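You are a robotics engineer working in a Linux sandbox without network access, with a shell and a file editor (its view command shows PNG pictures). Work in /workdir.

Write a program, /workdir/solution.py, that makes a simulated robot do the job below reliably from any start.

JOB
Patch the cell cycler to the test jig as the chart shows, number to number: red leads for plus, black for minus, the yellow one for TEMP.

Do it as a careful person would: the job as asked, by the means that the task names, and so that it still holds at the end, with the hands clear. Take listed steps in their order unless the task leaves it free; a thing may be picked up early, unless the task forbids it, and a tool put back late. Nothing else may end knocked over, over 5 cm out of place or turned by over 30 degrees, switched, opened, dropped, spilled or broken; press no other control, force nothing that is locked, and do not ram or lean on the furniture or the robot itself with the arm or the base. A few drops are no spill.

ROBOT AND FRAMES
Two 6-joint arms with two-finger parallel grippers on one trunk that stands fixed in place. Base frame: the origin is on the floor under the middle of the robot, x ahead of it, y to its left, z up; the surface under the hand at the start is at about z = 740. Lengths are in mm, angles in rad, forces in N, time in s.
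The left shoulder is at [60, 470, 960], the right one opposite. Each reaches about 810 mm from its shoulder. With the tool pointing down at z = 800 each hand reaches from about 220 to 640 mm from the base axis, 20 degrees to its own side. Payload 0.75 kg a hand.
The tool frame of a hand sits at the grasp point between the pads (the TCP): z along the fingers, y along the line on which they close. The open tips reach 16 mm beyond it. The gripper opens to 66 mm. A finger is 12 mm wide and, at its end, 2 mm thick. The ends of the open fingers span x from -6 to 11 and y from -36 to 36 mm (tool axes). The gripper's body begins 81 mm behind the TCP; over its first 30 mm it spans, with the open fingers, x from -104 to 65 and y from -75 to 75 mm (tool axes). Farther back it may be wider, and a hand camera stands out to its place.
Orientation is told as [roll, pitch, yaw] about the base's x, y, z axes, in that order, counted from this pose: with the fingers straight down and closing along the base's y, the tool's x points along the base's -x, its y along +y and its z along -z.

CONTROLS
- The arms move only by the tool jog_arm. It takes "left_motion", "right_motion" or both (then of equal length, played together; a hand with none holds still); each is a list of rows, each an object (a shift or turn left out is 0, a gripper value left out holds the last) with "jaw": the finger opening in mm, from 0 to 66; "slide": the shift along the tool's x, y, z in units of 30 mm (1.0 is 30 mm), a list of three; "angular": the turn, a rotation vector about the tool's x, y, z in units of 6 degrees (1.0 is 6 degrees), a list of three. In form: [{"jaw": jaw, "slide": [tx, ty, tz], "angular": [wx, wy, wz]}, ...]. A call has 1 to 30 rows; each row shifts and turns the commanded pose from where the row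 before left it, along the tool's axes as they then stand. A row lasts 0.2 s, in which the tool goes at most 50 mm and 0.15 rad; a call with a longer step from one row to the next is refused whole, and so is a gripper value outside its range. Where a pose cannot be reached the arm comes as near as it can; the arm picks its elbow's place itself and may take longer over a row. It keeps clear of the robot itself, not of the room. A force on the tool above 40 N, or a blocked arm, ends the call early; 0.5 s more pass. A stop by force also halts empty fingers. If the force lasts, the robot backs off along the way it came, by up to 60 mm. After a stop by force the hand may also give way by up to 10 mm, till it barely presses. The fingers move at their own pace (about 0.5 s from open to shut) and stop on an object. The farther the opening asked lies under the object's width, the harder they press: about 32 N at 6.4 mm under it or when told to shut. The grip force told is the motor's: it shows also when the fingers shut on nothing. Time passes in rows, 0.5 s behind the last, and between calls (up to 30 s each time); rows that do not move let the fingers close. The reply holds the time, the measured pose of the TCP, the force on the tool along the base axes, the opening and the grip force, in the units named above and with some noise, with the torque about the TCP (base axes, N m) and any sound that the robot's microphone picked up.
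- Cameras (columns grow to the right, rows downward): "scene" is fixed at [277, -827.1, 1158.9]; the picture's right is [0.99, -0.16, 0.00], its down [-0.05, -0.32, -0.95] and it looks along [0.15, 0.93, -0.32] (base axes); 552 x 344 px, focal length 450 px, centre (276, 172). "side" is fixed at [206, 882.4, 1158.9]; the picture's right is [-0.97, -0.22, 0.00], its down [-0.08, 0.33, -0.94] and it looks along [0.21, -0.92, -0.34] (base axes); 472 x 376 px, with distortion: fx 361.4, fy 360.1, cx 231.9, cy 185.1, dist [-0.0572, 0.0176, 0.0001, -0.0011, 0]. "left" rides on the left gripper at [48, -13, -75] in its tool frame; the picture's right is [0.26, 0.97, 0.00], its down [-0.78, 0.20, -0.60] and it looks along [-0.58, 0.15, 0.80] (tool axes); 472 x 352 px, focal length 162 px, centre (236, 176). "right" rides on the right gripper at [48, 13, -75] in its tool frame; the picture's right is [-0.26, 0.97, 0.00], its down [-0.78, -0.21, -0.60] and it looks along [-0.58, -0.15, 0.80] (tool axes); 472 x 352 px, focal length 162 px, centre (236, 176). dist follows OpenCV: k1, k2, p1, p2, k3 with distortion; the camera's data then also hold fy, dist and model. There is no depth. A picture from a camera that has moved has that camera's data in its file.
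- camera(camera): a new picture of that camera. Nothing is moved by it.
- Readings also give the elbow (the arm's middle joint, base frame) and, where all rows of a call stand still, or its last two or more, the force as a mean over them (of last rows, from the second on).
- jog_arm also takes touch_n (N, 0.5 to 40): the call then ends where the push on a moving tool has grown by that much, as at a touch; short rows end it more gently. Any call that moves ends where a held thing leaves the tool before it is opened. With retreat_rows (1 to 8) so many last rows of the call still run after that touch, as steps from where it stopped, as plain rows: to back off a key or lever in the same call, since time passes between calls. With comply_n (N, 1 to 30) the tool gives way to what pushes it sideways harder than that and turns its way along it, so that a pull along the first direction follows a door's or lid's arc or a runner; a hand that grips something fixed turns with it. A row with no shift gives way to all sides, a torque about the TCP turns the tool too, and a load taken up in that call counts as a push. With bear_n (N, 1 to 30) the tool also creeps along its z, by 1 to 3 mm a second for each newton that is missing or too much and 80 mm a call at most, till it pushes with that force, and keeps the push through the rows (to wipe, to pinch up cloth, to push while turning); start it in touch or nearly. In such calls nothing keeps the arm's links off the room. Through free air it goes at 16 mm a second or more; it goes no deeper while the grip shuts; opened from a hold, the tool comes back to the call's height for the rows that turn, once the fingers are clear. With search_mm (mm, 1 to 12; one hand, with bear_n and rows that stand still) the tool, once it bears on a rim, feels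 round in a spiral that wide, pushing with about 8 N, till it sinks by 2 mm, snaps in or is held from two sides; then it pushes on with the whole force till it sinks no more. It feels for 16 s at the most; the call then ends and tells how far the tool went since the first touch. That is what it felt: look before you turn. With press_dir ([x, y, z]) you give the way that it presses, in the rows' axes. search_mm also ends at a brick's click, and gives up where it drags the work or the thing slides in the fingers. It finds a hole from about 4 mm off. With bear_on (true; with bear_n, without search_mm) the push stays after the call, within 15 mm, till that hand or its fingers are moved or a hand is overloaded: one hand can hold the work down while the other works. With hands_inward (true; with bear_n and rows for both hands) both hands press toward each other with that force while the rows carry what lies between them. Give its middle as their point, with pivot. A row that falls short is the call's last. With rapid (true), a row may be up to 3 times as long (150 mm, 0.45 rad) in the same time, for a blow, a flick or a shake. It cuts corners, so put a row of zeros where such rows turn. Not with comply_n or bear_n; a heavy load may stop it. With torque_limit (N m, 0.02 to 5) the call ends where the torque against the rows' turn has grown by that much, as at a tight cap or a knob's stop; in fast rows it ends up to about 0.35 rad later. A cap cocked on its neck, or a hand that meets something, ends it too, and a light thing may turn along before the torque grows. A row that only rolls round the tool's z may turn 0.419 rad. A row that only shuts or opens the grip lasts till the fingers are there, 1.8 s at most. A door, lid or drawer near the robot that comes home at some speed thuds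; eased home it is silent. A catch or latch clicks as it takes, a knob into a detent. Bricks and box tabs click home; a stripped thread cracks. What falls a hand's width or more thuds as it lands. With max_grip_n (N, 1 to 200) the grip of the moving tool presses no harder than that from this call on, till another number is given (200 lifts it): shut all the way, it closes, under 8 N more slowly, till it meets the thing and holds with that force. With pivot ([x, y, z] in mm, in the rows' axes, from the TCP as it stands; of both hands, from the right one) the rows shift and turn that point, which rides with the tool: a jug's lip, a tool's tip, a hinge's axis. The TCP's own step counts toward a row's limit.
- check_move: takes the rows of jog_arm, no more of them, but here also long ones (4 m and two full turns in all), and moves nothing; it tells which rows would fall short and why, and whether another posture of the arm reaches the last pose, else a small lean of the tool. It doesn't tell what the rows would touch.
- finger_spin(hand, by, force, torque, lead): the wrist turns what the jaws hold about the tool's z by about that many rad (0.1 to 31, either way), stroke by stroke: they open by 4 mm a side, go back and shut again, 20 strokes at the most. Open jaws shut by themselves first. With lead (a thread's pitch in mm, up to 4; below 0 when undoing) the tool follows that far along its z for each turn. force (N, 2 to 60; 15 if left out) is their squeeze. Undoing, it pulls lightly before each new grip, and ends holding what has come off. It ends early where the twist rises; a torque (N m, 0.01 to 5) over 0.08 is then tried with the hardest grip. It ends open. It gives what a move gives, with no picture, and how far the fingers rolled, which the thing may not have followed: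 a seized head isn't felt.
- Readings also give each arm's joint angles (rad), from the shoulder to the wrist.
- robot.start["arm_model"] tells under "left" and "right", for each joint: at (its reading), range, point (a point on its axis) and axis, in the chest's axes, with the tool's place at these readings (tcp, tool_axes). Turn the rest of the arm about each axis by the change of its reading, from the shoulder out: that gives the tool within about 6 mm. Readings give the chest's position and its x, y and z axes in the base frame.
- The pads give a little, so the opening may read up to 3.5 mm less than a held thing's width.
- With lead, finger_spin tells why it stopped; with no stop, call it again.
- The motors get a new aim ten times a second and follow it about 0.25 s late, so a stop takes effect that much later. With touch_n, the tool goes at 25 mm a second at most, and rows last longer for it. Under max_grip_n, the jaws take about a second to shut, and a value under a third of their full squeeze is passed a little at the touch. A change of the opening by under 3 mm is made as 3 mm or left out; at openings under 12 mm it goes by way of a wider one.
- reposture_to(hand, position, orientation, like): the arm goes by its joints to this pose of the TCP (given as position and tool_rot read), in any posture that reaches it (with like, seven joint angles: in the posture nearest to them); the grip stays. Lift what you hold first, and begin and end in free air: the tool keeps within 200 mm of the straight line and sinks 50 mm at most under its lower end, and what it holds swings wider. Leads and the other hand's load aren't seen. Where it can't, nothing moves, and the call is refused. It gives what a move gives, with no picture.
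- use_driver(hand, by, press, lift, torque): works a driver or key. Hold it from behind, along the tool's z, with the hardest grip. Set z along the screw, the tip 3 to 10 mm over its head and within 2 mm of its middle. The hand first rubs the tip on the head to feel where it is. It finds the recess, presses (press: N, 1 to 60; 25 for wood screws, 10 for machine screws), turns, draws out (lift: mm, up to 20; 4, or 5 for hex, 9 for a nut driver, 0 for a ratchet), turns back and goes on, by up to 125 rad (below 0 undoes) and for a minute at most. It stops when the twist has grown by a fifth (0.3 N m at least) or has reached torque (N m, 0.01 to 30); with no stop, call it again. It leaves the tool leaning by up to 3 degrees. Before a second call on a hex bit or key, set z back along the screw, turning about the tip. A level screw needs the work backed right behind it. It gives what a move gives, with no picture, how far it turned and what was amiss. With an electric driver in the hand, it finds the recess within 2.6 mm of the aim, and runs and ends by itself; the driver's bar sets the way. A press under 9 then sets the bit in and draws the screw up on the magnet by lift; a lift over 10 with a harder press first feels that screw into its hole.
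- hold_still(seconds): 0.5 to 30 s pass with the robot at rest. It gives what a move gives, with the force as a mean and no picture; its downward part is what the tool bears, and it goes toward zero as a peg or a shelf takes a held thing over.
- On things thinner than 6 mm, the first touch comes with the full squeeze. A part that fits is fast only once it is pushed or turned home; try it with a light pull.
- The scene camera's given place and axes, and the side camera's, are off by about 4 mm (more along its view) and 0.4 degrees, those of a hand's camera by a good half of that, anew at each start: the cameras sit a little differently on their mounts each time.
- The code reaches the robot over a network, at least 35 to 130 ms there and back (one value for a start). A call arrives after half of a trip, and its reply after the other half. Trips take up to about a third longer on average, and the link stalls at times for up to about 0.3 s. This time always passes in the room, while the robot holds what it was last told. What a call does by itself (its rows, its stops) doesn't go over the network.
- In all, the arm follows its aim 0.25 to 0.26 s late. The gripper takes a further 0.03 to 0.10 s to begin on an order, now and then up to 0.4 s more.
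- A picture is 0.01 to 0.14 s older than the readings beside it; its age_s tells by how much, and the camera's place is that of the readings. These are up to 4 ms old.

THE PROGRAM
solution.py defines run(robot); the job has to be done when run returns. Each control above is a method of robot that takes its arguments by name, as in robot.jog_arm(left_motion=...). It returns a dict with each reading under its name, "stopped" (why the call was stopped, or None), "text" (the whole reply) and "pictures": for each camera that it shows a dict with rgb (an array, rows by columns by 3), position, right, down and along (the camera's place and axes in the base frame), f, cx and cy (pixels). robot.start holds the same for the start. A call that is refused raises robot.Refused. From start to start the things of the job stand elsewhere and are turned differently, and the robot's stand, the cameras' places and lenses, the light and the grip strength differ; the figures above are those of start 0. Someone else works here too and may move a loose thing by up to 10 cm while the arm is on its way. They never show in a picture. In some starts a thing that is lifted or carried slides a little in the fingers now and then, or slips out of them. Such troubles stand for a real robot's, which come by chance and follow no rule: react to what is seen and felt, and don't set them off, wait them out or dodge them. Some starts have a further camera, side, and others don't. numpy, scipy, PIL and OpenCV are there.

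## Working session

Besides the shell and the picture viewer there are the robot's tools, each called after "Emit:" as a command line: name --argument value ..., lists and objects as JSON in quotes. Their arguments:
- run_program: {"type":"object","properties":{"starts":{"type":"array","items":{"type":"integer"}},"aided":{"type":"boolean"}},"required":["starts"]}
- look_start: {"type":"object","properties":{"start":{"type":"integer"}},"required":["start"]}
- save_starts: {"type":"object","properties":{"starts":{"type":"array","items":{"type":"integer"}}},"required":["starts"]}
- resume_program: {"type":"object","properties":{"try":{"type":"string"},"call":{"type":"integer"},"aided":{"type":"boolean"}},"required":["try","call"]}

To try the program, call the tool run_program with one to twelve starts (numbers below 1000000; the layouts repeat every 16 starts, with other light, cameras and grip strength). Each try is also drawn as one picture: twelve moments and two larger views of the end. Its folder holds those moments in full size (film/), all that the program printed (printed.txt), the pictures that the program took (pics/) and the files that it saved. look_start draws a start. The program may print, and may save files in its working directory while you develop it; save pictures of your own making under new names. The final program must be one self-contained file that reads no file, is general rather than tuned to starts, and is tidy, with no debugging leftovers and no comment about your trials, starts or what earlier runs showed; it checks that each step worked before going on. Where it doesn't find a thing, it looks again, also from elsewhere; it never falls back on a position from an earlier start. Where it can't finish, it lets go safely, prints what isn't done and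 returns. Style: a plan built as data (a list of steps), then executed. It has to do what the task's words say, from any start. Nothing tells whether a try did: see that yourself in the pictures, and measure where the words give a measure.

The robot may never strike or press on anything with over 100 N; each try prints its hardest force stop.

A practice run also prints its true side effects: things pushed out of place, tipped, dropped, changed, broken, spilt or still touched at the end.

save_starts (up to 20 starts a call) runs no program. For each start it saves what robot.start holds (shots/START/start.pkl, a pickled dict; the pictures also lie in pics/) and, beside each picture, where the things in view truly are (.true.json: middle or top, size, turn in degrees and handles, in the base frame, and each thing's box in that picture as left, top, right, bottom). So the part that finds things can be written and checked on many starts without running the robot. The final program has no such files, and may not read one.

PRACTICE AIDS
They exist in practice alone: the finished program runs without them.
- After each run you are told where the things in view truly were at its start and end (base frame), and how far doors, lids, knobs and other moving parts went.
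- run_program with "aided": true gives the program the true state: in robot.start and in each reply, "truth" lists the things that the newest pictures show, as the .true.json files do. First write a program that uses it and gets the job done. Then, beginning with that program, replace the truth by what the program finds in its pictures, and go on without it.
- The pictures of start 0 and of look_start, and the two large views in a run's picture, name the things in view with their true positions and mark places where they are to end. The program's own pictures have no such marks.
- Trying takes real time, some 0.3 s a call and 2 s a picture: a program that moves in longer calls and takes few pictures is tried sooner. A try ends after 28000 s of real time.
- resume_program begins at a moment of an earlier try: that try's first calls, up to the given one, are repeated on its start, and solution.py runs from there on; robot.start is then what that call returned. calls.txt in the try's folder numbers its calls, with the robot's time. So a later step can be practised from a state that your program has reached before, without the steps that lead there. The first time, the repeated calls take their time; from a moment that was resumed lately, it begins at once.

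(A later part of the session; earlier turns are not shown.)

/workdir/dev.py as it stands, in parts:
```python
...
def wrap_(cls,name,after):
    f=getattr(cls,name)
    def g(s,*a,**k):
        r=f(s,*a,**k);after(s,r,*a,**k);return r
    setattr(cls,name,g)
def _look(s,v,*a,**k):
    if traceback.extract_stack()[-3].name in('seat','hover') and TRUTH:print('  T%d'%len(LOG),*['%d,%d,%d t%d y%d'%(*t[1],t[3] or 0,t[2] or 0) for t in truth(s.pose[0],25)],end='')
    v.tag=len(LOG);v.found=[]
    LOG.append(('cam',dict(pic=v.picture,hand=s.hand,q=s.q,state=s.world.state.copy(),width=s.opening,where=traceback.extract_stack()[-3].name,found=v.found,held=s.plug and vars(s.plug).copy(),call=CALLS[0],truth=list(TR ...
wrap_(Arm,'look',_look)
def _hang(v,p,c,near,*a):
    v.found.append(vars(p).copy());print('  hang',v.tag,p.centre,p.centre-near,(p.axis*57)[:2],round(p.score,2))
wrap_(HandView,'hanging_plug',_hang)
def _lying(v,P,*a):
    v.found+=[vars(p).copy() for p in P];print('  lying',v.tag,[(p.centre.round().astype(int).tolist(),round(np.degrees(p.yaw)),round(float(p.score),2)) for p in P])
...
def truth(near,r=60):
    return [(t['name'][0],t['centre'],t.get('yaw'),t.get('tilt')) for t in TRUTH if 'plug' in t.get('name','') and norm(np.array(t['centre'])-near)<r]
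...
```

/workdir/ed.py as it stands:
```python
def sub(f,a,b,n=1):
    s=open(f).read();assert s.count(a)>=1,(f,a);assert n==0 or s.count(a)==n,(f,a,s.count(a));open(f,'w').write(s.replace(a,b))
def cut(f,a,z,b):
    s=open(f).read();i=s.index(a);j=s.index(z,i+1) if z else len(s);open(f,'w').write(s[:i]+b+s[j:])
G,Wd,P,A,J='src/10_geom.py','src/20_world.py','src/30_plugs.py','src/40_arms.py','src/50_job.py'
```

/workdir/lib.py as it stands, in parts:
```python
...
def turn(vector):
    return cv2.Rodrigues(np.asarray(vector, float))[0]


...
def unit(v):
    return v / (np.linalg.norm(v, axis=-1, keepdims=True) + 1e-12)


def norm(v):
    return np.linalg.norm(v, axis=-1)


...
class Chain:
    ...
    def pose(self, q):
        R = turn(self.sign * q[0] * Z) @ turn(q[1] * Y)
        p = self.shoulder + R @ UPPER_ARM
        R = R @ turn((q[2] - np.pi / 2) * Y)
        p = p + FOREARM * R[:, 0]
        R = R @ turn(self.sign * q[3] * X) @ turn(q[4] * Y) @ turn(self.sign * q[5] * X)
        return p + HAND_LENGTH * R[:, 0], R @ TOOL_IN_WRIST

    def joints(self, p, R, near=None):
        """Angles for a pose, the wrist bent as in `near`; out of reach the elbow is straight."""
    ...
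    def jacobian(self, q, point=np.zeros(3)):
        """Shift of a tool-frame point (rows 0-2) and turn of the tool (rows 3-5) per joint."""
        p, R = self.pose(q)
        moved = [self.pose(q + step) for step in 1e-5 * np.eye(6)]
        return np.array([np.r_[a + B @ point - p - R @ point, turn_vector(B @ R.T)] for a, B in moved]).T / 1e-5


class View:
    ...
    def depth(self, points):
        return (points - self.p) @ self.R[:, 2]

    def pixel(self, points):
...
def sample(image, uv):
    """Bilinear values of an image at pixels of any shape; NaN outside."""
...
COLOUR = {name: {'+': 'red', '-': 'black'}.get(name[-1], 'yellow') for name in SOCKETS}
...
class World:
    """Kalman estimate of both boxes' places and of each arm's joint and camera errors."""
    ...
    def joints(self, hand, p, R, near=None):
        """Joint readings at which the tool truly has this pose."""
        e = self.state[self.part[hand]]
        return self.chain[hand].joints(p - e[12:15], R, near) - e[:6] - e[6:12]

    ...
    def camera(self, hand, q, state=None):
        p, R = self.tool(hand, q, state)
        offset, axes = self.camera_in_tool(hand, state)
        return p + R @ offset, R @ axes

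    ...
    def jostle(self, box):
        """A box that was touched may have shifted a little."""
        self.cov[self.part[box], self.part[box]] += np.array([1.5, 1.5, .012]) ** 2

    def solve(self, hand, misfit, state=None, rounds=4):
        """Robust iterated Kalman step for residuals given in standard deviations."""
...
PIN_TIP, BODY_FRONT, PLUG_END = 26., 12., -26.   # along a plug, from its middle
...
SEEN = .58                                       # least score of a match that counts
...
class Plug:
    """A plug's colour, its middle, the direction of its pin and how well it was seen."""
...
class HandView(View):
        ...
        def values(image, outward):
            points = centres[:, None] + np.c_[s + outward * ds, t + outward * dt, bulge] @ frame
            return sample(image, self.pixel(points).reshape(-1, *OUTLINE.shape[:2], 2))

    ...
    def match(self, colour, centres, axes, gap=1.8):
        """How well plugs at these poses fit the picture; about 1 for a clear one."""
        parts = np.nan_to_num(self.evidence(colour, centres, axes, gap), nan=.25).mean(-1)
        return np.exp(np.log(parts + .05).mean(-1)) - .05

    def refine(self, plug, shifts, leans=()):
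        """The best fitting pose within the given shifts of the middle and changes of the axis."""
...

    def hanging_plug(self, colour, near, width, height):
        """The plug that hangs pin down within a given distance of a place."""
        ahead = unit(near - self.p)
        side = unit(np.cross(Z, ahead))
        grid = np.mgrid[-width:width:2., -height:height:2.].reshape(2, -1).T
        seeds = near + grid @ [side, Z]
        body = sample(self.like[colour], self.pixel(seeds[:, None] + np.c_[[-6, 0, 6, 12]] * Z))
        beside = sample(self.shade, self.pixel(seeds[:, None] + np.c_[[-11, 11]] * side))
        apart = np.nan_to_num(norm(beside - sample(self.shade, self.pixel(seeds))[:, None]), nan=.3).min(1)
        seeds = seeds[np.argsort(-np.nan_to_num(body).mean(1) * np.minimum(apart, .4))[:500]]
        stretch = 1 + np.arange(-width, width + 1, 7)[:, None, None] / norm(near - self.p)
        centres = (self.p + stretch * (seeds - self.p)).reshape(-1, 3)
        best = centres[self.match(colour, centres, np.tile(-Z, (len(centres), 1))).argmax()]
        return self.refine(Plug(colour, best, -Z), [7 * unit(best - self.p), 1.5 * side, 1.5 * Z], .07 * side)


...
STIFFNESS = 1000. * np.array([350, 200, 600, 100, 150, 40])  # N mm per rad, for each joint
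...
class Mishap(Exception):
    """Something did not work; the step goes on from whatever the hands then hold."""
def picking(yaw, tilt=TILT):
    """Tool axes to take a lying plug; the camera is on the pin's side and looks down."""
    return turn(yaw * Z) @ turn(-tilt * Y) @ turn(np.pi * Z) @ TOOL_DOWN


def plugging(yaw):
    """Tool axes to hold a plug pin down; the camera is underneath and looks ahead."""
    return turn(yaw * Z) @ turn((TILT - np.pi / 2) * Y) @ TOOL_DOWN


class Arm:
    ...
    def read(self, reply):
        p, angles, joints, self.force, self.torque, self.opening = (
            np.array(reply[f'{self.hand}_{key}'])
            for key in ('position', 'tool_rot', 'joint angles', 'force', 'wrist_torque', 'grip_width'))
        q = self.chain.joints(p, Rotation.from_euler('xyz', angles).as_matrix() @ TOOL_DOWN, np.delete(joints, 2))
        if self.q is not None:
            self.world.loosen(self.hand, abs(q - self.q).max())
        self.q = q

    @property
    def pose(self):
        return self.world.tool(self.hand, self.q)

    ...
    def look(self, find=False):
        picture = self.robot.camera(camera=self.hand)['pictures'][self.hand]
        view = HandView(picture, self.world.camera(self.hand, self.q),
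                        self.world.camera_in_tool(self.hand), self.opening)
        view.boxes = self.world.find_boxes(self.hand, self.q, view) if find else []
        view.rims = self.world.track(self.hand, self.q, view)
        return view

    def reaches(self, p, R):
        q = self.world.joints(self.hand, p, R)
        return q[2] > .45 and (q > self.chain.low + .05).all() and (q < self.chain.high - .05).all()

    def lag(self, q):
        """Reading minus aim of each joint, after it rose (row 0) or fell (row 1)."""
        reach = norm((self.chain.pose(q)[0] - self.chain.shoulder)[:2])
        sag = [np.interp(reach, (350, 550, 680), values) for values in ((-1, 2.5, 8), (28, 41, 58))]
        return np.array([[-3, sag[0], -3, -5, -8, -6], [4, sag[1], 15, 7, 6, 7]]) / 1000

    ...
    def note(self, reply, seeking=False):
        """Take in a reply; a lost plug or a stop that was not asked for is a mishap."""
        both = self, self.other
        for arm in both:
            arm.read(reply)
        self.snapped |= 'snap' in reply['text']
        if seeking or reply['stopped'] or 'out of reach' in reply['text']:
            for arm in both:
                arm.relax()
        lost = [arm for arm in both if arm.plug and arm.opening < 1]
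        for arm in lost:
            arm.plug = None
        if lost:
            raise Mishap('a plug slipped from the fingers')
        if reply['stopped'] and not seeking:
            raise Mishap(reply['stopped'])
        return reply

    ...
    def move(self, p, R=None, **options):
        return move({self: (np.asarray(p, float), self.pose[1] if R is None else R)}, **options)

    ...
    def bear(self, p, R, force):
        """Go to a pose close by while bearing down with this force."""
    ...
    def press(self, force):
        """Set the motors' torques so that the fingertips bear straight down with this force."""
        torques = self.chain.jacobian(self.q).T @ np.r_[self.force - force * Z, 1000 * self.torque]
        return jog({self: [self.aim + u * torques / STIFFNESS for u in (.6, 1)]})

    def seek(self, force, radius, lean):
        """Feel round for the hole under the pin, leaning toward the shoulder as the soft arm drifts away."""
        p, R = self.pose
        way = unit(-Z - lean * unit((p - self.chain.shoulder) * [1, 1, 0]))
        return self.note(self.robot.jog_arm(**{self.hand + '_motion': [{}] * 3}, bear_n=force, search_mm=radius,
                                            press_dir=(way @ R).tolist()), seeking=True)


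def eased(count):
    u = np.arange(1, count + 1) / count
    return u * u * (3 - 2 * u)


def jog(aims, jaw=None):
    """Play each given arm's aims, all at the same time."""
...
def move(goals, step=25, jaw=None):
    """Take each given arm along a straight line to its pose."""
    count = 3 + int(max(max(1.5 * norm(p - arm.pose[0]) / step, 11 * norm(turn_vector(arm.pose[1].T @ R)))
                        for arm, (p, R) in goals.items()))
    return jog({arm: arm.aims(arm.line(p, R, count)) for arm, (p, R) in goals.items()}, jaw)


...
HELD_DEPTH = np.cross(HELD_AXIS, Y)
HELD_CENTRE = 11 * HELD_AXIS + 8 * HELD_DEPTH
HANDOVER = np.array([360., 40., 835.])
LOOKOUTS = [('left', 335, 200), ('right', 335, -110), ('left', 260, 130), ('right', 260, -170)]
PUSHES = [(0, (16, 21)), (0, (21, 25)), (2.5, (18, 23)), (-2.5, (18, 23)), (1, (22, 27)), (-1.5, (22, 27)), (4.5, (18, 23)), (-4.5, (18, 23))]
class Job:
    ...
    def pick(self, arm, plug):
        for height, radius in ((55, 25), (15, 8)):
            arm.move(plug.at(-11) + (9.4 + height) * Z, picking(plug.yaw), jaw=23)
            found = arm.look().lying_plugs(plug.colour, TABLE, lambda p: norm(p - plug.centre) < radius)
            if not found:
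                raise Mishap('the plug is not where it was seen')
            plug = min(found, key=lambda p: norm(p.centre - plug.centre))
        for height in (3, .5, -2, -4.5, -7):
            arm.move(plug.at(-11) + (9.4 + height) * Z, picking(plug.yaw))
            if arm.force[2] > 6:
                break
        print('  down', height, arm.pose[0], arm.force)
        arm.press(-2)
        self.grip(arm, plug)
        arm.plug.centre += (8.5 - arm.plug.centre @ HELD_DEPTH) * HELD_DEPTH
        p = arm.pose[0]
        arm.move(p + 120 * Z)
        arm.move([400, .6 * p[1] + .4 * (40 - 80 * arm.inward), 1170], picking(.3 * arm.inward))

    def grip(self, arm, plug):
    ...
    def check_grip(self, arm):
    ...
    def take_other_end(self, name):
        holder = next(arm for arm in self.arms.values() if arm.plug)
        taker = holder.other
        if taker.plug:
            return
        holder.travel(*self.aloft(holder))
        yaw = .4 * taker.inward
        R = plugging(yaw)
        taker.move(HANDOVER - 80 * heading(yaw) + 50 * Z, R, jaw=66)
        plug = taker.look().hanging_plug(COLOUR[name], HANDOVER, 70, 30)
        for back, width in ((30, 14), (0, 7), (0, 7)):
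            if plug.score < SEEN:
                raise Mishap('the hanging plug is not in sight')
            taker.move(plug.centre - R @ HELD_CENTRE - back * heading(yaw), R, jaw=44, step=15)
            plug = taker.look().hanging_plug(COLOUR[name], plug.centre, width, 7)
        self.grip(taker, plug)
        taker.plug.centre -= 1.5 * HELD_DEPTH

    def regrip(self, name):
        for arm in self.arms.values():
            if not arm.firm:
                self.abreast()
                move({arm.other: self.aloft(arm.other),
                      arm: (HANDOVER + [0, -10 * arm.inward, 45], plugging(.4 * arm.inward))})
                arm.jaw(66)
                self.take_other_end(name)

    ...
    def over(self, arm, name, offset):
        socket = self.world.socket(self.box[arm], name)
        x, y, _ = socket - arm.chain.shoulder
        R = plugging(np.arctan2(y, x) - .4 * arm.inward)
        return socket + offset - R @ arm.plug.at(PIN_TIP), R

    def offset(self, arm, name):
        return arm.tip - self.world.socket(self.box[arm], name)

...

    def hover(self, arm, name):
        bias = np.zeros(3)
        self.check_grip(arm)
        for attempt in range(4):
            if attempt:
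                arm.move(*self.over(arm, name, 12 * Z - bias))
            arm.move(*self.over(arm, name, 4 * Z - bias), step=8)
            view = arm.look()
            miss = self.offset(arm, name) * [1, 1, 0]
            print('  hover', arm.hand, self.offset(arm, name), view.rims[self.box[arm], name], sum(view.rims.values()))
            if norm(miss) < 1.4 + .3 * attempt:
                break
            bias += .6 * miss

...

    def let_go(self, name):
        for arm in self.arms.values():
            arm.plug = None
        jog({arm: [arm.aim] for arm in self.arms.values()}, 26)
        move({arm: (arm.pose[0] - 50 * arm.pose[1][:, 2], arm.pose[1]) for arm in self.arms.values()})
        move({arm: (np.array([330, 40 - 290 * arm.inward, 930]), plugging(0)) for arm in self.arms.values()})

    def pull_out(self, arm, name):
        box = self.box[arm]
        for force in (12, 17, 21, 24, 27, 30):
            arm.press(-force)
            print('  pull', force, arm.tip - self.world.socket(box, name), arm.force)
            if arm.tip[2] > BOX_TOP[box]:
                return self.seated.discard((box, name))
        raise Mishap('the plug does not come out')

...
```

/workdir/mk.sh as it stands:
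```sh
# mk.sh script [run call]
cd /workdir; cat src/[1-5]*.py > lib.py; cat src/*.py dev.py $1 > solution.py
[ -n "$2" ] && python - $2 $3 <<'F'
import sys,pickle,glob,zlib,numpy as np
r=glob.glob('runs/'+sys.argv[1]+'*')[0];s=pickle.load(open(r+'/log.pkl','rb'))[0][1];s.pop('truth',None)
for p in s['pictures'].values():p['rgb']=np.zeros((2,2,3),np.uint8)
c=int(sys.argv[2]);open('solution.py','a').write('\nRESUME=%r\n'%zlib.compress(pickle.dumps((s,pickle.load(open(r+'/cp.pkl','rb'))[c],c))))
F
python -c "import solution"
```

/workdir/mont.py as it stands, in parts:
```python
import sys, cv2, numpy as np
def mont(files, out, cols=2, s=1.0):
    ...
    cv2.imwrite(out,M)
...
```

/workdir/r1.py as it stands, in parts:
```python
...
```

View /workdir/v/m.png

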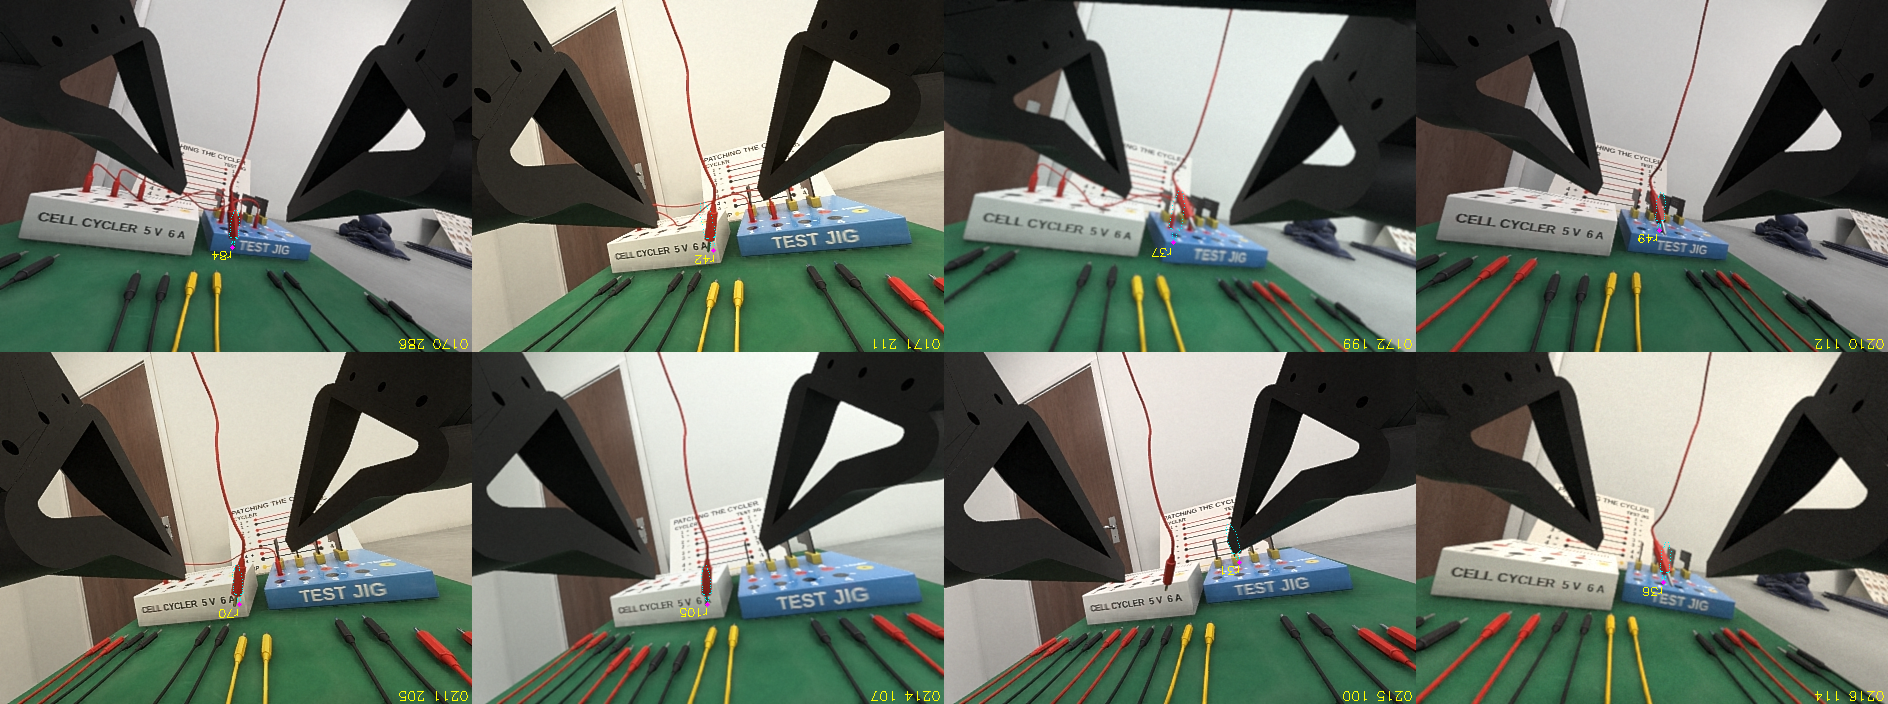

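```bash
cd /workdir && cat > jl.py <<'E'
from dbg import *
r=glob.glob('runs/'+sys.argv[1]+'*')[0];Jn=pickle.load(open(r+'/joints.pkl','rb'));W=World(pickle.load(open(r+'/log.pkl','rb'))[0][1])
for h,c,q,aim,F,T,st in Jn:
    if h[0] in sys.argv[2] and int(sys.argv[3])<=c<=int(sys.argv[4]):print(h[0],c,W.chain[h].pose(q)[0].round(),q,(1e3*(q-aim)).round(),F,[s for s in st if s not in('g','note','jog','run')][-3:])
E
python jl.py 021_start2 lr 33 53; grep -v '^$' runs/021_start2/printed.txt | head -22 | cut -c1-150;  python show.py 021_start2 4 1 49 50 51 52 53 54 55 56 2>/dev/null || python show.py 021_start2 | cut -c1-500
```

```text
l 33 [420. -25. 752.] [ 1.1   1.06  0.97 -0.61  0.96 -1.71] [-2. -0. 11.  3. -4. -2.] [-2.8  6.6  2.9] ['pick', 'move', 'move']
r 33 [ 326. -253.  932.] [ 1.14 -0.07  2.48 -1.43  0.88  2.3 ] [-0. 17.  1.  9. -2. -9.] [ 0.8  2.5 -1.2] ['pick', 'move', 'move']
l 34 [420. -25. 752.] [ 1.1   1.06  0.97 -0.62  0.95 -1.71] [ 5. -6. -1. -4.  7. -7.] [-0.4 -3.7 12.2] ['pick', 'move', 'move']
r 34 [ 326. -253.  932.] [ 1.14 -0.07  2.48 -1.43  0.88  2.3 ] [ -0.  17.   0.  12.  -1. -10.] [ 1.3  2.3 -1.9] ['pick', 'move', 'move']
l 35 [421. -25. 752.] [ 1.1   1.06  0.97 -0.62  0.95 -1.71] [ 1. 38.  8.  8.  8. -4.] [-0.8 -0.4 -0.5] ['take_lead', 'pick', 'press']
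r 35 [ 326. -253.  932.] [ 1.14 -0.07  2.48 -1.43  0.88  2.3 ] [ -0.  17.   0.  13.  -1. -11.] [ 1.1  1.9 -1.2] ['take_lead', 'pick', 'press']
l 36 [421. -26. 753.] [ 1.1   1.06  0.97 -0.62  0.95 -1.7 ] [ 1. 39.  6.  6.  7. -1.] [ 1.9 -2.8  0.2] ['grip', 'jaw']
r 36 [ 326. -253.  932.] [ 1.14 -0.08  2.48 -1.43  0.88  2.3 ] [-0. 16.  2.  9. -2. -8.] [ 0.8  2.3 -1.9] ['grip', 'jaw']
l 37 [419. -28. 870.] [ 1.1   0.88  0.91 -0.53  1.15 -1.87] [ 0. 55.  8.  6. -1. -0.] [ 1.4 -4.1 -2.5] ['pick', 'move', 'move']
r 37 [ 326. -253.  933.] [ 1.14 -0.08  2.48 -1.43  0.88  2.3 ] [-0. 15.  2. 10. -1. -9.] [ 1.4  1.6 -1.2] ['pick', 'move', 'move']
l 38 [ 401.   30. 1158.] [ 1.03  0.67  0.28 -0.34  1.77 -2.56] [-1.  5. 28.  4. -9. 14.] [ 0.2 -0.4  0.6] ['pick', 'move', 'move']
r 38 [ 326. -253.  933.] [ 1.14 -0.08  2.48 -1.43  0.88  2.3 ] [ -1.  14.   1.  12.  -2. -11.] [ 1.5  1.3 -1.6] ['pick', 'move', 'move']
l 39 [ 375.   39. 1186.] [ 1.12  0.58  0.39 -0.5   1.77  0.41] [  -16.   657. -1195.   188.   894.  -494.] [-1.4  2.4 -6.8] ['take_other_end', 'travel']
r 39 [ 326. -253.  933.] [ 1.14 -0.08  2.48 -1.43  0.88  2.3 ] [ 1. 15.  2. 10. -0. -7.] [ 1.8  0.4 -1.6] ['take_other_end', 'travel']
l 40 [ 372.   39. 1185.] [ 1.12  0.58  0.38 -0.49  1.79  0.51] [  -15.   660. -1204.   198.   911.  -392.] [-2.5  2.7 -6.8] ['take_other_end', 'travel']
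r 40 [ 326. -253.  933.] [ 1.14 -0.08  2.48 -1.43  0.88  2.3 ] [ 1. 15.  2. 10.  0. -7.] [ 0.3  1.7 -1.7] ['take_other_end', 'travel']
r 41 [284.   7. 884.] [ 1.4   0.5   1.81 -1.42  0.79  2.14] [-3.  5. 17. -4.  4. 12.] [-1.3 -5.2  1.4] ['take_other_end', 'move', 'move']
l 41 [ 371.   40. 1186.] [ 1.12  0.58  0.38 -0.49  1.79  0.51] [  -14.   655. -1201.   198.   911.  -390.] [-1.4  1.8 -5.6] ['take_other_end', 'move', 'move']
r 43 [378. -15. 863.] [ 1.17  0.55  1.8  -1.62  0.61  2.19] [ 3.  5. 12.  4.  1. -9.] [-2.7 -4.4  1.5] ['take_other_end', 'move', 'move']
l 43 [ 371.   40. 1187.] [ 1.12  0.58  0.38 -0.49  1.79  0.51] [  -14.   655. -1205.   199.   914.  -391.] [-0.5  1.7 -6.5] ['take_other_end', 'move', 'move']
r 45 [406.  -3. 864.] [ 1.12  0.6   1.69 -1.57  0.58  2.09] [ 2.  6. 12.  3.  4. -1.] [-3.3 -5.7  1.4] ['take_other_end', 'move', 'move']
l 45 [ 371.   40. 1188.] [ 1.12  0.58  0.37 -0.49  1.8   0.51] [  -14.   658. -1212.   198.   918.  -393.] [-0.4  2.  -5. ] ['take_other_end', 'move', 'move']
r 47 [401.  -5. 864.] [ 1.13  0.6   1.71 -1.59  0.58  2.12] [-1. 45.  1. -2. -3.  4.] [ 3.6  5.3 -3.6] ['take_other_end', 'move', 'move']
l 47 [ 370.   41. 1188.] [ 1.12  0.57  0.39 -0.49  1.79  0.51] [  -13.   648. -1193.   198.   909.  -388.] [-0.4  1.4 -5.1] ['take_other_end', 'move', 'move']
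r 49 [401.  -4. 865.] [ 1.13  0.59  1.71 -1.6   0.58  2.13] [-1. 44.  3. -8. -4. 11.] [3.4 6.3 0.6] ['grip', 'jaw']
l 49 [ 370.   41. 1188.] [ 1.12  0.57  0.39 -0.49  1.79  0.51] [  -13.   649. -1196.   199.   910.  -387.] [-0.3  2.  -5.2] ['grip', 'jaw']
r 50 [407.   0. 916.] [ 1.13  0.52  1.64 -1.38  0.63  1.88] [-2. 43.  9. -3. -2.  3.] [1.1 1.9 0.2] ['carry', 'move']
l 50 [ 381.   57. 1188.] [ 1.1   0.58  0.37 -0.53  1.83  0.53] [  360.   454. -1951.  1187.  1160. -1743.] [-2.   3.2 -4.2] ['carry', 'move']
r 51 [407.  -0. 916.] [ 1.13  0.52  1.64 -1.37  0.63  1.87] [ 1. 25.  6.  8. -0. -7.] [ 0.1  0.9 -0.5] ['carry', 'move', 'relax']
l 52 [ 380.   59. 1194.] [ 1.1   0.57  0.35 -0.53  1.84  0.52] [ 1. 16. -9.  1.  5. -5.] [ 3.2 -5.1  6.8] ['carry', 'move', 'relax']
== 1+ take_lead 22
  lying 26 [([432, 329, 746], 9, 1.13), ([438, 297, 746], 10, 1.12), ([429, -33, 746], 0, 1.1), ([415, 197, 746], -1, 1.08), ([429, 0, 746], 0, 1.08),
  merit [(329, 0.84), (297, 1.37), (-33, 1.53), (197, 0.93), (0, 1.04), (164, 1.46)]
  lying 28 [([429, -32, 746], 0, 1.19)]
  lying 30 [([429, -32, 746], -1, 1.21)]
  down -4.5 [419.2 -33.7 757.8] [-0.4 -3.7 12.2]
  grip left (array([ 9.8,  0. , 12.1, -0. ,  0.5]), 1.21) 10.2
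== 1+ take_other_end 38
  hang 42 [416.1  -0.7 852.5] [ 56.1 -40.7  17.5] [-0.5  1.6] 1.27
  hang 44 [416.9  -0.1 855.6] [0.9 0.6 3.2] [-0.4  1.2] 1.3
  hang 46 [413.6  -1.3 855.5] [-3.3 -1.2 -0.1] [-0.2  0.8] 1.34
  hang 48 [413.3  -1.4 855.7] [-0.3 -0.   0.2] [-0.2  0.6] 1.27
  grip right (array([10.2,  0. ,  8.5,  0. , -0.1]), 1.27) 10.0
== 1+ regrip 49
== 1+ carry 49
  NOTE 50 jog_arm stopped in row 29 (left hand): the arm was blocked; the commanded pose is now the measured one []
MISHAP 1+ 52 53 stopped in row 29 (left hand): the arm was blocked; the commanded pose is now the measured one
  NOTE 58 jog_arm None ['left hand out of reach, approached as far as the arm can: row 2 (row 2: joint 3 at its end (1 is at the shoulder); short by 8
== 1+ take_lead 60
== 1+ take_other_end 60
== 1+ regrip 60
== 1+ carry 60
7:l.survey 9:l.survey 11:l.survey 16:r.survey 18:r.survey 20:r.survey 26:l.take_lead 28:l.pick 30:l.pick 42:r.take_othe 44:r.take_othe 46:r.take_othe 48:r.take_othe 53:scene 54:side 55:l.run 56:r.run 70:l.check_gri 71:r.check_gri 78:l.check_gri 82:scene 83:side 84:l.run 85:r.run 99:l.check_gri 100:r.check_gri 107:l.check_gri 117:l.hover 128:scene 129:side 130:l.run 131:r.run 132:scene 133:side 134:l.run 135:r.run
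```

```bash
cd /workdir && python - <<'E'
from ed import *
cut(P,"    def hanging_plug",None,'''    def blobs(self, colour, distance):
        """How much each pixel lies in a patch of this colour that is about as wide as a plug."""
        size = self.focal[0] / distance
        solid = cv2.blur(np.nan_to_num(self.like[colour]), (int(10 * size) | 1,) * 2)
        return solid - .8 * cv2.morphologyEx(solid, cv2.MORPH_OPEN, np.ones((int(24 * size) | 1,) * 2))

    def follow(self, plug, reach, lean=.06):
        """A free plug's pose in this picture, when it is known within a few millimetres."""
        ahead = unit(plug.centre - self.p)
        side = unit(np.cross(plug.axis, ahead))
        centres = plug.centre + np.mgrid[-reach:reach + 1, -reach:reach + 1].reshape(2, -1).T @ [side, plug.axis]
        best = centres[self.match(plug.colour, centres, np.tile(plug.axis, (len(centres), 1))).argmax()]
        return self.refine(Plug(plug.colour, best, plug.axis), [6 * ahead, 1.2 * side, 1.5 * plug.axis], lean * side)


def hanging_plug(views, colour, near):
    """The plug that hangs near a place, from two pictures taken well apart."""
    blobs = [view.blobs(colour, view.depth(near)) for view in views]

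    def cover(points):
        return np.prod([np.nan_to_num(sample(b, view.pixel(points))) for b, view in zip(blobs, views)], 0)

    seeds = near + np.mgrid[-60:61:2., -60:61:2., -40:61:3.].reshape(3, -1).T
    seeds = seeds[np.argsort(-cover(seeds))[:900]]
    leans = np.mgrid[-1:1.01:.125, -1:1.01:.125].reshape(2, -1).T
    axes = np.array([turn([*lean, 0]) @ -Z for lean in leans if norm(lean) <= 1])
    seeds, axes = np.repeat(seeds, len(axes), 0), np.tile(axes, (len(seeds), 1))
    best = np.argsort(-cover(seeds) - cover(seeds - 11 * axes) - cover(seeds + 11 * axes))[:6000]
    centres, axes = (seeds + 4 * axes)[best], axes[best]
    best = np.prod([view.match(colour, centres, axes) for view in views], 0).argmax()
    plugs = [view.follow(Plug(colour, centres[best], axes[best]), 4, .15) for view in views]
    rays = [unit(plug.centre - view.p) for plug, view in zip(plugs, views)]
    axis = unit(np.cross(*(np.cross(ray, plug.axis) for ray, plug in zip(rays, plugs))))
    across = [np.eye(3) - np.outer(ray, ray) for ray in rays]
    centre = np.linalg.solve(sum(across), sum(A @ view.p for A, view in zip(across, views)))
    return Plug(colour, centre, -axis * np.sign(axis[2]), min(plug.score for plug in plugs))

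''')
sub(A,"""        picture = self.robot.camera(camera=self.hand)['pictures'][self.hand]
""","""        picture = self.note(self.robot.camera(camera=self.hand))['pictures'][self.hand]
""")
sub(A,"""        self.snapped |= 'snap' in reply['text']
""","")
sub(A,"""        self.q = q

    @property""","""        self.q = q
        self.snapped |= 'snap' in reply['text']

    @property""")
cut(A,"    def seek","def eased",'''    def trim(self, shift):
        """Shift the held pin a little, while the shoulder, whose friction is large, stays stuck."""
        ease = np.array([1, 0, 1, 2, 2, 2])
        J = self.chain.jacobian(self.q, self.plug.at(PIN_TIP)) * np.c_[[1, 1, 1, 60, 60, 60]] * ease
        aim = self.aim + ease * np.linalg.solve(J.T @ J + 900 * np.eye(6), J[:3].T @ shift)
        aim[1] = self.q[1] - self.lag(self.q)[:, 1].mean()
        return jog({self: [aim]})

    def stab(self, force):
        """Drop the hand by the shoulder alone, till it bears on what is just under it."""
        aim, lever = self.aim.copy(), -self.chain.jacobian(self.q)[2, 1]
        aim[1] = self.q[1] - self.lag(self.q)[0, 1] + 4 / lever + force * lever / STIFFNESS[1]
        return jog({self: [aim]})


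''')
sub(J,"[360., 40., 835.]","[350., 10., 935.]")
sub(J,"""        arm.move([400, .6 * p[1] + .4 * (40 - 80 * arm.inward), 1170], picking(.3 * arm.inward))""",
"""        arm.move([380, .5 * p[1] - 60 * arm.inward, 1150], picking(.5 * arm.inward, .8))""")
cut(J,"        yaw = .4 * taker.inward","    def regrip",'''        plug = self.find_hanging(taker, COLOUR[name])
        R = self.facing(taker, plug)
        for back, reach in ((25, 8), (0, 6), (0, 4)):
            taker.move(plug.centre - R @ (HELD_CENTRE + back * HELD_DEPTH), R, jaw=44, step=15)
            plug = taker.look().follow(plug, reach)
            if plug.score < SEEN:
                raise Mishap('the hanging plug is not where it was seen')
        self.grip(taker, plug)

    def find_hanging(self, arm, colour):
        for yaw, height in ((.4, 35), (.15, 10), (.5, 60)):
            views, frame = [], turn(yaw * arm.inward * Z)
            for side in (-arm.inward, arm.inward):
                arm.move(HANDOVER + frame @ [-55, 70 * side, height], frame @ plugging(0), jaw=66)
                views.append(arm.look())
            plug = hanging_plug(views, colour, HANDOVER)
            if plug.score > SEEN:
                return plug
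        raise Mishap('the hanging plug is not in sight')

    def facing(self, arm, plug):
        """Tool axes to take a hanging plug however it leans, with the wrist well bent."""
        lean = turn(unit(np.cross(-Z, plug.axis)) * np.arccos(-plug.axis[2]))

        def strain(R):
            q = self.world.joints(arm.hand, plug.centre, R)
            return norm(q - arm.q) + 8 * max(0, .5 - q[4]) + 9 * (not arm.reaches(plug.centre, R))

        return min((lean @ plugging(yaw * arm.inward) for yaw in np.arange(-.4, 1, .1)), key=strain)

''')
cut(J,"    def hover","    def let_go",'''    def hover(self, arm, name, place):
        """Bring the pin to rest just over a place, from where the shoulder drops it straight there."""
        swing = arm.chain.jacobian(arm.q, arm.plug.at(PIN_TIP))[:3, 1]
        swing /= swing[2]
        arm.move(*self.over(arm, name, place + 4.5 * swing), step=8)
        for attempt in range(14):
            arm.trim(.7 * (place + 2.5 * swing - self.offset(arm, name)))
            if attempt == 0:
                self.check_grip(arm)
            at = self.offset(arm, name)
            landing = at - at[2] * swing
            print('   trim', (landing - place)[:2], at[2].round(1))
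            if at[2] > .7 and norm(landing - place) < .5 + .03 * attempt:
                break
        return landing

    def enter(self, arm, name):
        """Stab until the pin drops into the hole; every miss makes the other places likelier."""
        self.check_grip(arm)
        ahead = unit(arm.pose[1] @ HELD_DEPTH * [1, 1, 0])
        far, wide = np.mgrid[-7:7.1:.2, -2.4:2.5:.2]
        places = far[..., None] * ahead + wide[..., None] * np.cross(Z, ahead)
        chance = (1 + (far / 4) ** 2 + (wide / .9) ** 2) ** -4
        for _ in range(10):
            place = places.reshape(-1, 3)[cv2.GaussianBlur(chance, (0, 0), 3).argmax()]
            landing = self.hover(arm, name, place)
            arm.stab(4)
            self.world.jostle(self.box[arm])
            arm.look()
            F = np.array([ahead, np.cross(Z, ahead), Z])
            print('  stab', arm.hand, (F @ landing)[:2], F @ self.offset(arm, name), arm.force)
            if self.offset(arm, name)[2] < -3:
                return
            chance *= 1 - .9 * np.exp(-(norm(places - landing) / 1.3) ** 3)
        arm.firm = False
        raise Mishap(f'the pin did not find {name} of the {self.box[arm]}')

    def seat(self, arm, name):
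        """Push the plug home, from a little farther or nearer each time in case it stands aslant."""
        box = self.box[arm]
        arm.firm = arm.snapped = False
        for shift, forces in PUSHES:
            at = self.offset(arm, name)
            if arm.snapped or not -17 < at[2] < -2 or norm(at[:2]) > 7:
                break
            p, R = self.over(arm, name, at[2] * Z)
            arm.bear(p + shift * R @ HELD_DEPTH, R, 9)
            for force in forces:
                if not arm.snapped:
                    arm.press(force)
            self.world.jostle(box)
            arm.look()
            print('  push', arm.hand, shift, np.array([R @ HELD_DEPTH, R[:, 1], Z]) @ self.offset(arm, name), arm.force, arm.snapped)
        arm.press(2)
        if not arm.snapped:
            raise Mishap(f'the plug did not go home in {name} of the {box}')
        arm.firm = True
        self.seated.add((box, name))

    def plug_in(self, name):
        left, right = self.arms.values()
        for arm in left, right:
            self.enter(arm, name)
        for arm in right, left:
            self.seat(arm, name)

''')
sub(J,"""            arm.press(-force)
            print""","""            with suppress(Mishap):
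                arm.press(-force)
            print""")
sub(J,"(12, 17, 21, 24, 27, 30)","(12, 17, 21, 24, 27, 30) * 2")
sub(J,"""        arm.press(-2)
        self.grip(arm, plug)
""","""        floor = arm.pose[0][2]
        arm.press(-2)
        self.grip(arm, plug)
        print('  rose', arm.pose[0][2] - floor)
""")
cut('dev.py',"def _hang","def _lying",'''def _fol(v,p,near,*a):
    v.found.append(vars(p).copy())
    if len(a)<2:print('  follow',v.tag,p.centre,p.centre-near.centre,(p.axis*57)[:2],round(p.score,2))
wrap_(HandView,'follow',_fol)
_hp=hanging_plug
def hanging_plug(views,c,near):
    t=time.process_time();p=_hp(views,c,near);print('  hang',views[0].tag,p.centre,(p.axis*57)[:2],round(p.score,2),truth(p.centre,80),round(time.process_time()-t,1));return p
''')
sub('dev.py',"in('seat','hover')","in('seat','enter')")
E
sh mk.sh r1.py
```

```text
(no output)
```

Emit:
run_program --starts '[2,7]' --aided true

```text
start 2: the program crashed; ended at 18 s after 10 calls; force stops 0; side effects: none; picture: runs/023_start2/film.png
truly, at the start (base frame, mm): red lead middle [318.0, 293.0, 742.0]; red plug middle [427.0, 329.0, 746.0], turned 100.0 degrees; red plug middle [433.0, 296.0, 746.0], turned 100.0 degrees; black lead middle [321.0, 242.0, 742.0]; black plug middle [434.0, 260.0, 746.0], turned 91.0 degrees; black plug middle [435.0, 227.0, 746.0], turned 91.0 degrees; red lead middle [297.0, 183.0, 742.0]; red plug middle [411.0, 197.0, 746.0], turned 89.0 degrees; red plug middle [410.0, 164.0, 746.0], turned 89.0 degrees; black lead middle [307.0, 109.0, 742.0]; black plug middle [419.0, 131.0, 746.0], turned 93.0 degrees; black plug middle [421.0, 98.0, 746.0], turned 93.0 degrees; yellow lead middle [290.0, 37.0, 742.0];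 yellow plug middle [401.0, 65.0, 746.0], turned 96.0 degrees; yellow plug middle [404.0, 32.0, 746.0], turned 96.0 degrees; red lead middle [312.0, -16.0, 742.0]
truly, at the end (base frame, mm): red lead middle [318.0, 293.0, 742.0]; red plug middle [427.0, 329.0, 746.0], turned 100.0 degrees; red plug middle [433.0, 296.0, 746.0], turned 100.0 degrees; black lead middle [321.0, 242.0, 742.0]; black plug middle [434.0, 260.0, 746.0], turned 91.0 degrees; black plug middle [435.0, 227.0, 746.0], turned 91.0 degrees; red lead middle [297.0, 183.0, 742.0]; red plug middle [411.0, 197.0, 746.0], turned 89.0 degrees; red plug middle [410.0, 164.0, 746.0], turned 89.0 degrees; black lead middle [307.0, 109.0, 742.0]; black plug middle [419.0, 131.0, 746.0], turned 93.0 degrees; black plug middle [421.0, 98.0, 746.0], turned 93.0 degrees; yellow lead middle [290.0, 37.0, 742.0]; yellow plug middle [401.0, 65.0, 746.0], turned 96.0 degrees; yellow plug middle [404.0, 32.0, 746.0], turned 96.0 degrees; red lead middle [312.0, -16.0, 742.0]
.py", line 564, in read
    p, angles, joints, self.force, self.torque, self.opening = (
    ^^^^^^^^^^^^^^^^^^^^^^^^^^^^^^^^^^^^^^^^^^^^^^^^^^^^^^^^
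  File "solution.py", line 565, in <genexpr>
    np.array(reply[f'{self.hand}_{key}'])
             ~~~~~^^^^^^^^^^^^^^^^^^^^^^
KeyError: 'left_position'

Traceback (most recent call last):
  File "solution.py", line 1084, in run
    j.survey();fails=0
    ~~~~~~~~^^
  File "solution.py", line 757, in survey
    arm.look(True)
    ~~~~~~~~^^^^^^
  File "solution.py", line 1011, in g
    r=f(s,*a,**k);after(s,r,*a,**k);return r
  File "solution.py", line 583, in look
    picture = self.note(self.robot.camera(camera=self.hand))['pictures'][self.hand]
              ~~~~~~~~~^^^^^^^^^^^^^^^^^^^^^^^^^^^^^^^^^^^^^
  File "solution.py", line 630, in note
    arm.read(reply)
    ~~~~~~~~^^^^^^^
  File "solution.py", line 1011, in g
    r=f(s,*a,**k);after(s,r,*a,**k);return r
  File "solution.py", line 564, in read
    p, angles, joints, self.force, self.torque, self.opening = (
    ^^^^^^^^^^^^^^^^^^^^^^^^^^^^^^^^^^^^^^^^^^^^^^^^^^^^^^^^
  File "solution.py", line 565, in <genexpr>
    np.array(reply[f'{self.hand}_{key}'])
             ~~~~~^^^^^^^^^^^^^^^^^^^^^^
KeyError: 'left_position'

During handling of the above exception, another exception occurred:

Traceback (most recent call last):
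  File "solution.py", line 1097, in run
    print(traceback.format_exc());snap(robot);[a.look() for a in j.arms.values()]
                                               ~~~~~~^^
  File "solution.py", line 1011, in g
    r=f(s,*a,**k);after(s,r,*a,**k);return r
  File "solution.py", line 583, in look
    picture = self.note(self.robot.camera(camera=self.hand))['pictures'][self.hand]
              ~~~~~~~~~^^^^^^^^^^^^^^^^^^^^^^^^^^^^^^^^^^^^^
  File "solution.py", line 630, in note
    arm.read(reply)
    ~~~~~~~~^^^^^^^
  File "solution.py", line 1011, in g
    r=f(s,*a,**k);after(s,r,*a,**k);return r
  File "solution.py", line 564, in read
    p, angles, joints, self.force, self.torque, self.opening = (
    ^^^^^^^^^^^^^^^^^^^^^^^^^^^^^^^^^^^^^^^^^^^^^^^^^^^^^^^^
  File "solution.py", line 565, in <genexpr>
    np.array(reply[f'{self.hand}_{key}'])
             ~~~~~^^^^^^^^^^^^^^^^^^^^^^
KeyError: 'left_position'

start 7: the program crashed; ended at 18 s after 10 calls; force stops 0; side effects: none; picture: runs/023_start7/film.png
truly, at the start (base frame, mm): red lead middle [291.0, 320.0, 742.0]; red plug middle [406.0, 328.0, 746.0], turned 85.0 degrees; red plug middle [403.0, 295.0, 746.0], turned 85.0 degrees; black lead middle [312.0, 248.0, 742.0]; black plug middle [425.0, 264.0, 746.0], turned 90.0 degrees; black plug middle [425.0, 232.0, 746.0], turned 90.0 degrees; red lead middle [307.0, 183.0, 742.0]; red plug middle [420.0, 200.0, 746.0], turned 90.0 degrees; red plug middle [420.0, 167.0, 746.0], turned 90.0 degrees; black lead middle [308.0, 114.0, 743.0]; black plug middle [418.0, 136.0, 746.0], turned 89.0 degrees; black plug middle [424.0, 102.0, 746.0], turned 93.0 degrees; yellow lead middle [261.0, 95.0, 743.0]; yellow plug middle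 [370.0, 59.0, 746.0], turned 68.0 degrees; yellow plug middle [356.0, 31.0, 746.0], turned 64.0 degrees; red lead middle [350.0, -20.0, 742.0]
truly, at the end (base frame, mm): red lead middle [291.0, 320.0, 742.0]; red plug middle [406.0, 328.0, 746.0], turned 85.0 degrees; red plug middle [403.0, 295.0, 746.0], turned 85.0 degrees; black lead middle [312.0, 248.0, 742.0]; black plug middle [425.0, 264.0, 746.0], turned 90.0 degrees; black plug middle [425.0, 232.0, 746.0], turned 90.0 degrees; red lead middle [307.0, 183.0, 742.0]; red plug middle [420.0, 200.0, 746.0], turned 90.0 degrees; red plug middle [420.0, 167.0, 746.0], turned 90.0 degrees; black lead middle [308.0, 114.0, 743.0]; black plug middle [418.0, 136.0, 746.0], turned 89.0 degrees; black plug middle [424.0, 102.0, 746.0], turned 93.0 degrees; yellow lead middle [261.0, 95.0, 743.0]; yellow plug middle [370.0, 59.0, 746.0], turned 68.0 degrees; yellow plug middle [356.0, 31.0, 746.0], turned 64.0 degrees; red lead middle [350.0, -20.0, 742.0]
.py", line 564, in read
    p, angles, joints, self.force, self.torque, self.opening = (
    ^^^^^^^^^^^^^^^^^^^^^^^^^^^^^^^^^^^^^^^^^^^^^^^^^^^^^^^^
  File "solution.py", line 565, in <genexpr>
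    np.array(reply[f'{self.hand}_{key}'])
             ~~~~~^^^^^^^^^^^^^^^^^^^^^^
KeyError: 'left_position'

Traceback (most recent call last):
  File "solution.py", line 1084, in run
    j.survey();fails=0
    ~~~~~~~~^^
  File "solution.py", line 757, in survey
    arm.look(True)
    ~~~~~~~~^^^^^^
  File "solution.py", line 1011, in g
    r=f(s,*a,**k);after(s,r,*a,**k);return r
  File "solution.py", line 583, in look
    picture = self.note(self.robot.camera(camera=self.hand))['pictures'][self.hand]
              ~~~~~~~~~^^^^^^^^^^^^^^^^^^^^^^^^^^^^^^^^^^^^^
  File "solution.py", line 630, in note
    arm.read(reply)
    ~~~~~~~~^^^^^^^
  File "solution.py", line 1011, in g
    r=f(s,*a,**k);after(s,r,*a,**k);return r
  File "solution.py", line 564, in read
    p, angles, joints, self.force, self.torque, self.opening = (
    ^^^^^^^^^^^^^^^^^^^^^^^^^^^^^^^^^^^^^^^^^^^^^^^^^^^^^^^^
  File "solution.py", line 565, in <genexpr>
    np.array(reply[f'{self.hand}_{key}'])
             ~~~~~^^^^^^^^^^^^^^^^^^^^^^
KeyError: 'left_position'

During handling of the above exception, another exception occurred:

Traceback (most recent call last):
  File "solution.py", line 1097, in run
    print(traceback.format_exc());snap(robot);[a.look() for a in j.arms.values()]
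                                               ~~~~~~^^
  File "solution.py", line 1011, in g
    r=f(s,*a,**k);after(s,r,*a,**k);return r
  File "solution.py", line 583, in look
    picture = self.note(self.robot.camera(camera=self.hand))['pictures'][self.hand]
              ~~~~~~~~~^^^^^^^^^^^^^^^^^^^^^^^^^^^^^^^^^^^^^
  File "solution.py", line 630, in note
    arm.read(reply)
    ~~~~~~~~^^^^^^^
  File "solution.py", line 1011, in g
    r=f(s,*a,**k);after(s,r,*a,**k);return r
  File "solution.py", line 564, in read
    p, angles, joints, self.force, self.torque, self.opening = (
    ^^^^^^^^^^^^^^^^^^^^^^^^^^^^^^^^^^^^^^^^^^^^^^^^^^^^^^^^
  File "solution.py", line 565, in <genexpr>
    np.array(reply[f'{self.hand}_{key}'])
             ~~~~~^^^^^^^^^^^^^^^^^^^^^^
KeyError: 'left_position'
```

```bash
cd /workdir && cat > sum.sh <<'E'
cd /workdir; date; n=${1:-$(ls runs | tail -1 | cut -c1-3)}
for r in runs/$n*; do echo "## $r leads $(grep -c '^==.*let_go' $r/printed.txt) stabs $(grep -c ' stab ' $r/printed.txt) pushes $(grep -c ' push ' $r/printed.txt)"; grep -E 'MISHAP|NOTE|REFUSED|Error|real s|ot done' $r/printed.txt | sed 's/; the commanded pose is now the measured one//; s/approached as far as the arm can//' | cut -c1-170 | head -${2:-14}; done
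E
sh sum.sh; grep -v '^$' runs/023_start7/printed.txt | head -70 | cut -c1-150
```

```text
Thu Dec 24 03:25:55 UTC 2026
## runs/023_start2 leads 0 stabs 0 pushes 0
KeyError: 'left_position'
KeyError: 'left_position'
KeyError: 'left_position'
## runs/023_start7 leads 0 stabs 0 pushes 0
KeyError: 'left_position'
KeyError: 'left_position'
KeyError: 'left_position'
Traceback (most recent call last):
  File "solution.py", line 1084, in run
    j.survey();fails=0
    ~~~~~~~~^^
  File "solution.py", line 757, in survey
    arm.look(True)
    ~~~~~~~~^^^^^^
  File "solution.py", line 1011, in g
    r=f(s,*a,**k);after(s,r,*a,**k);return r
  File "solution.py", line 583, in look
    picture = self.note(self.robot.camera(camera=self.hand))['pictures'][self.hand]
              ~~~~~~~~~^^^^^^^^^^^^^^^^^^^^^^^^^^^^^^^^^^^^^
  File "solution.py", line 630, in note
    arm.read(reply)
    ~~~~~~~~^^^^^^^
  File "solution.py", line 1011, in g
    r=f(s,*a,**k);after(s,r,*a,**k);return r
  File "solution.py", line 564, in read
    p, angles, joints, self.force, self.torque, self.opening = (
    ^^^^^^^^^^^^^^^^^^^^^^^^^^^^^^^^^^^^^^^^^^^^^^^^^^^^^^^^
  File "solution.py", line 565, in <genexpr>
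    np.array(reply[f'{self.hand}_{key}'])
             ~~~~~^^^^^^^^^^^^^^^^^^^^^^
KeyError: 'left_position'
Traceback (most recent call last):
  File "solution.py", line 1084, in run
    j.survey();fails=0
    ~~~~~~~~^^
  File "solution.py", line 757, in survey
    arm.look(True)
    ~~~~~~~~^^^^^^
  File "solution.py", line 1011, in g
    r=f(s,*a,**k);after(s,r,*a,**k);return r
  File "solution.py", line 583, in look
    picture = self.note(self.robot.camera(camera=self.hand))['pictures'][self.hand]
              ~~~~~~~~~^^^^^^^^^^^^^^^^^^^^^^^^^^^^^^^^^^^^^
  File "solution.py", line 630, in note
    arm.read(reply)
    ~~~~~~~~^^^^^^^
  File "solution.py", line 1011, in g
    r=f(s,*a,**k);after(s,r,*a,**k);return r
  File "solution.py", line 564, in read
    p, angles, joints, self.force, self.torque, self.opening = (
    ^^^^^^^^^^^^^^^^^^^^^^^^^^^^^^^^^^^^^^^^^^^^^^^^^^^^^^^^
  File "solution.py", line 565, in <genexpr>
    np.array(reply[f'{self.hand}_{key}'])
             ~~~~~^^^^^^^^^^^^^^^^^^^^^^
KeyError: 'left_position'
During handling of the above exception, another exception occurred:
Traceback (most recent call last):
  File "solution.py", line 1097, in run
    print(traceback.format_exc());snap(robot);[a.look() for a in j.arms.values()]
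                                               ~~~~~~^^
  File "solution.py", line 1011, in g
    r=f(s,*a,**k);after(s,r,*a,**k);return r
  File "solution.py", line 583, in look
    picture = self.note(self.robot.camera(camera=self.hand))['pictures'][self.hand]
              ~~~~~~~~~^^^^^^^^^^^^^^^^^^^^^^^^^^^^^^^^^^^^^
  File "solution.py", line 630, in note
    arm.read(reply)
    ~~~~~~~~^^^^^^^
  File "solution.py", line 1011, in g
    r=f(s,*a,**k);after(s,r,*a,**k);return r
  File "solution.py", line 564, in read
    p, angles, joints, self.force, self.torque, self.opening = (
    ^^^^^^^^^^^^^^^^^^^^^^^^^^^^^^^^^^^^^^^^^^^^^^^^^^^^^^^^
```

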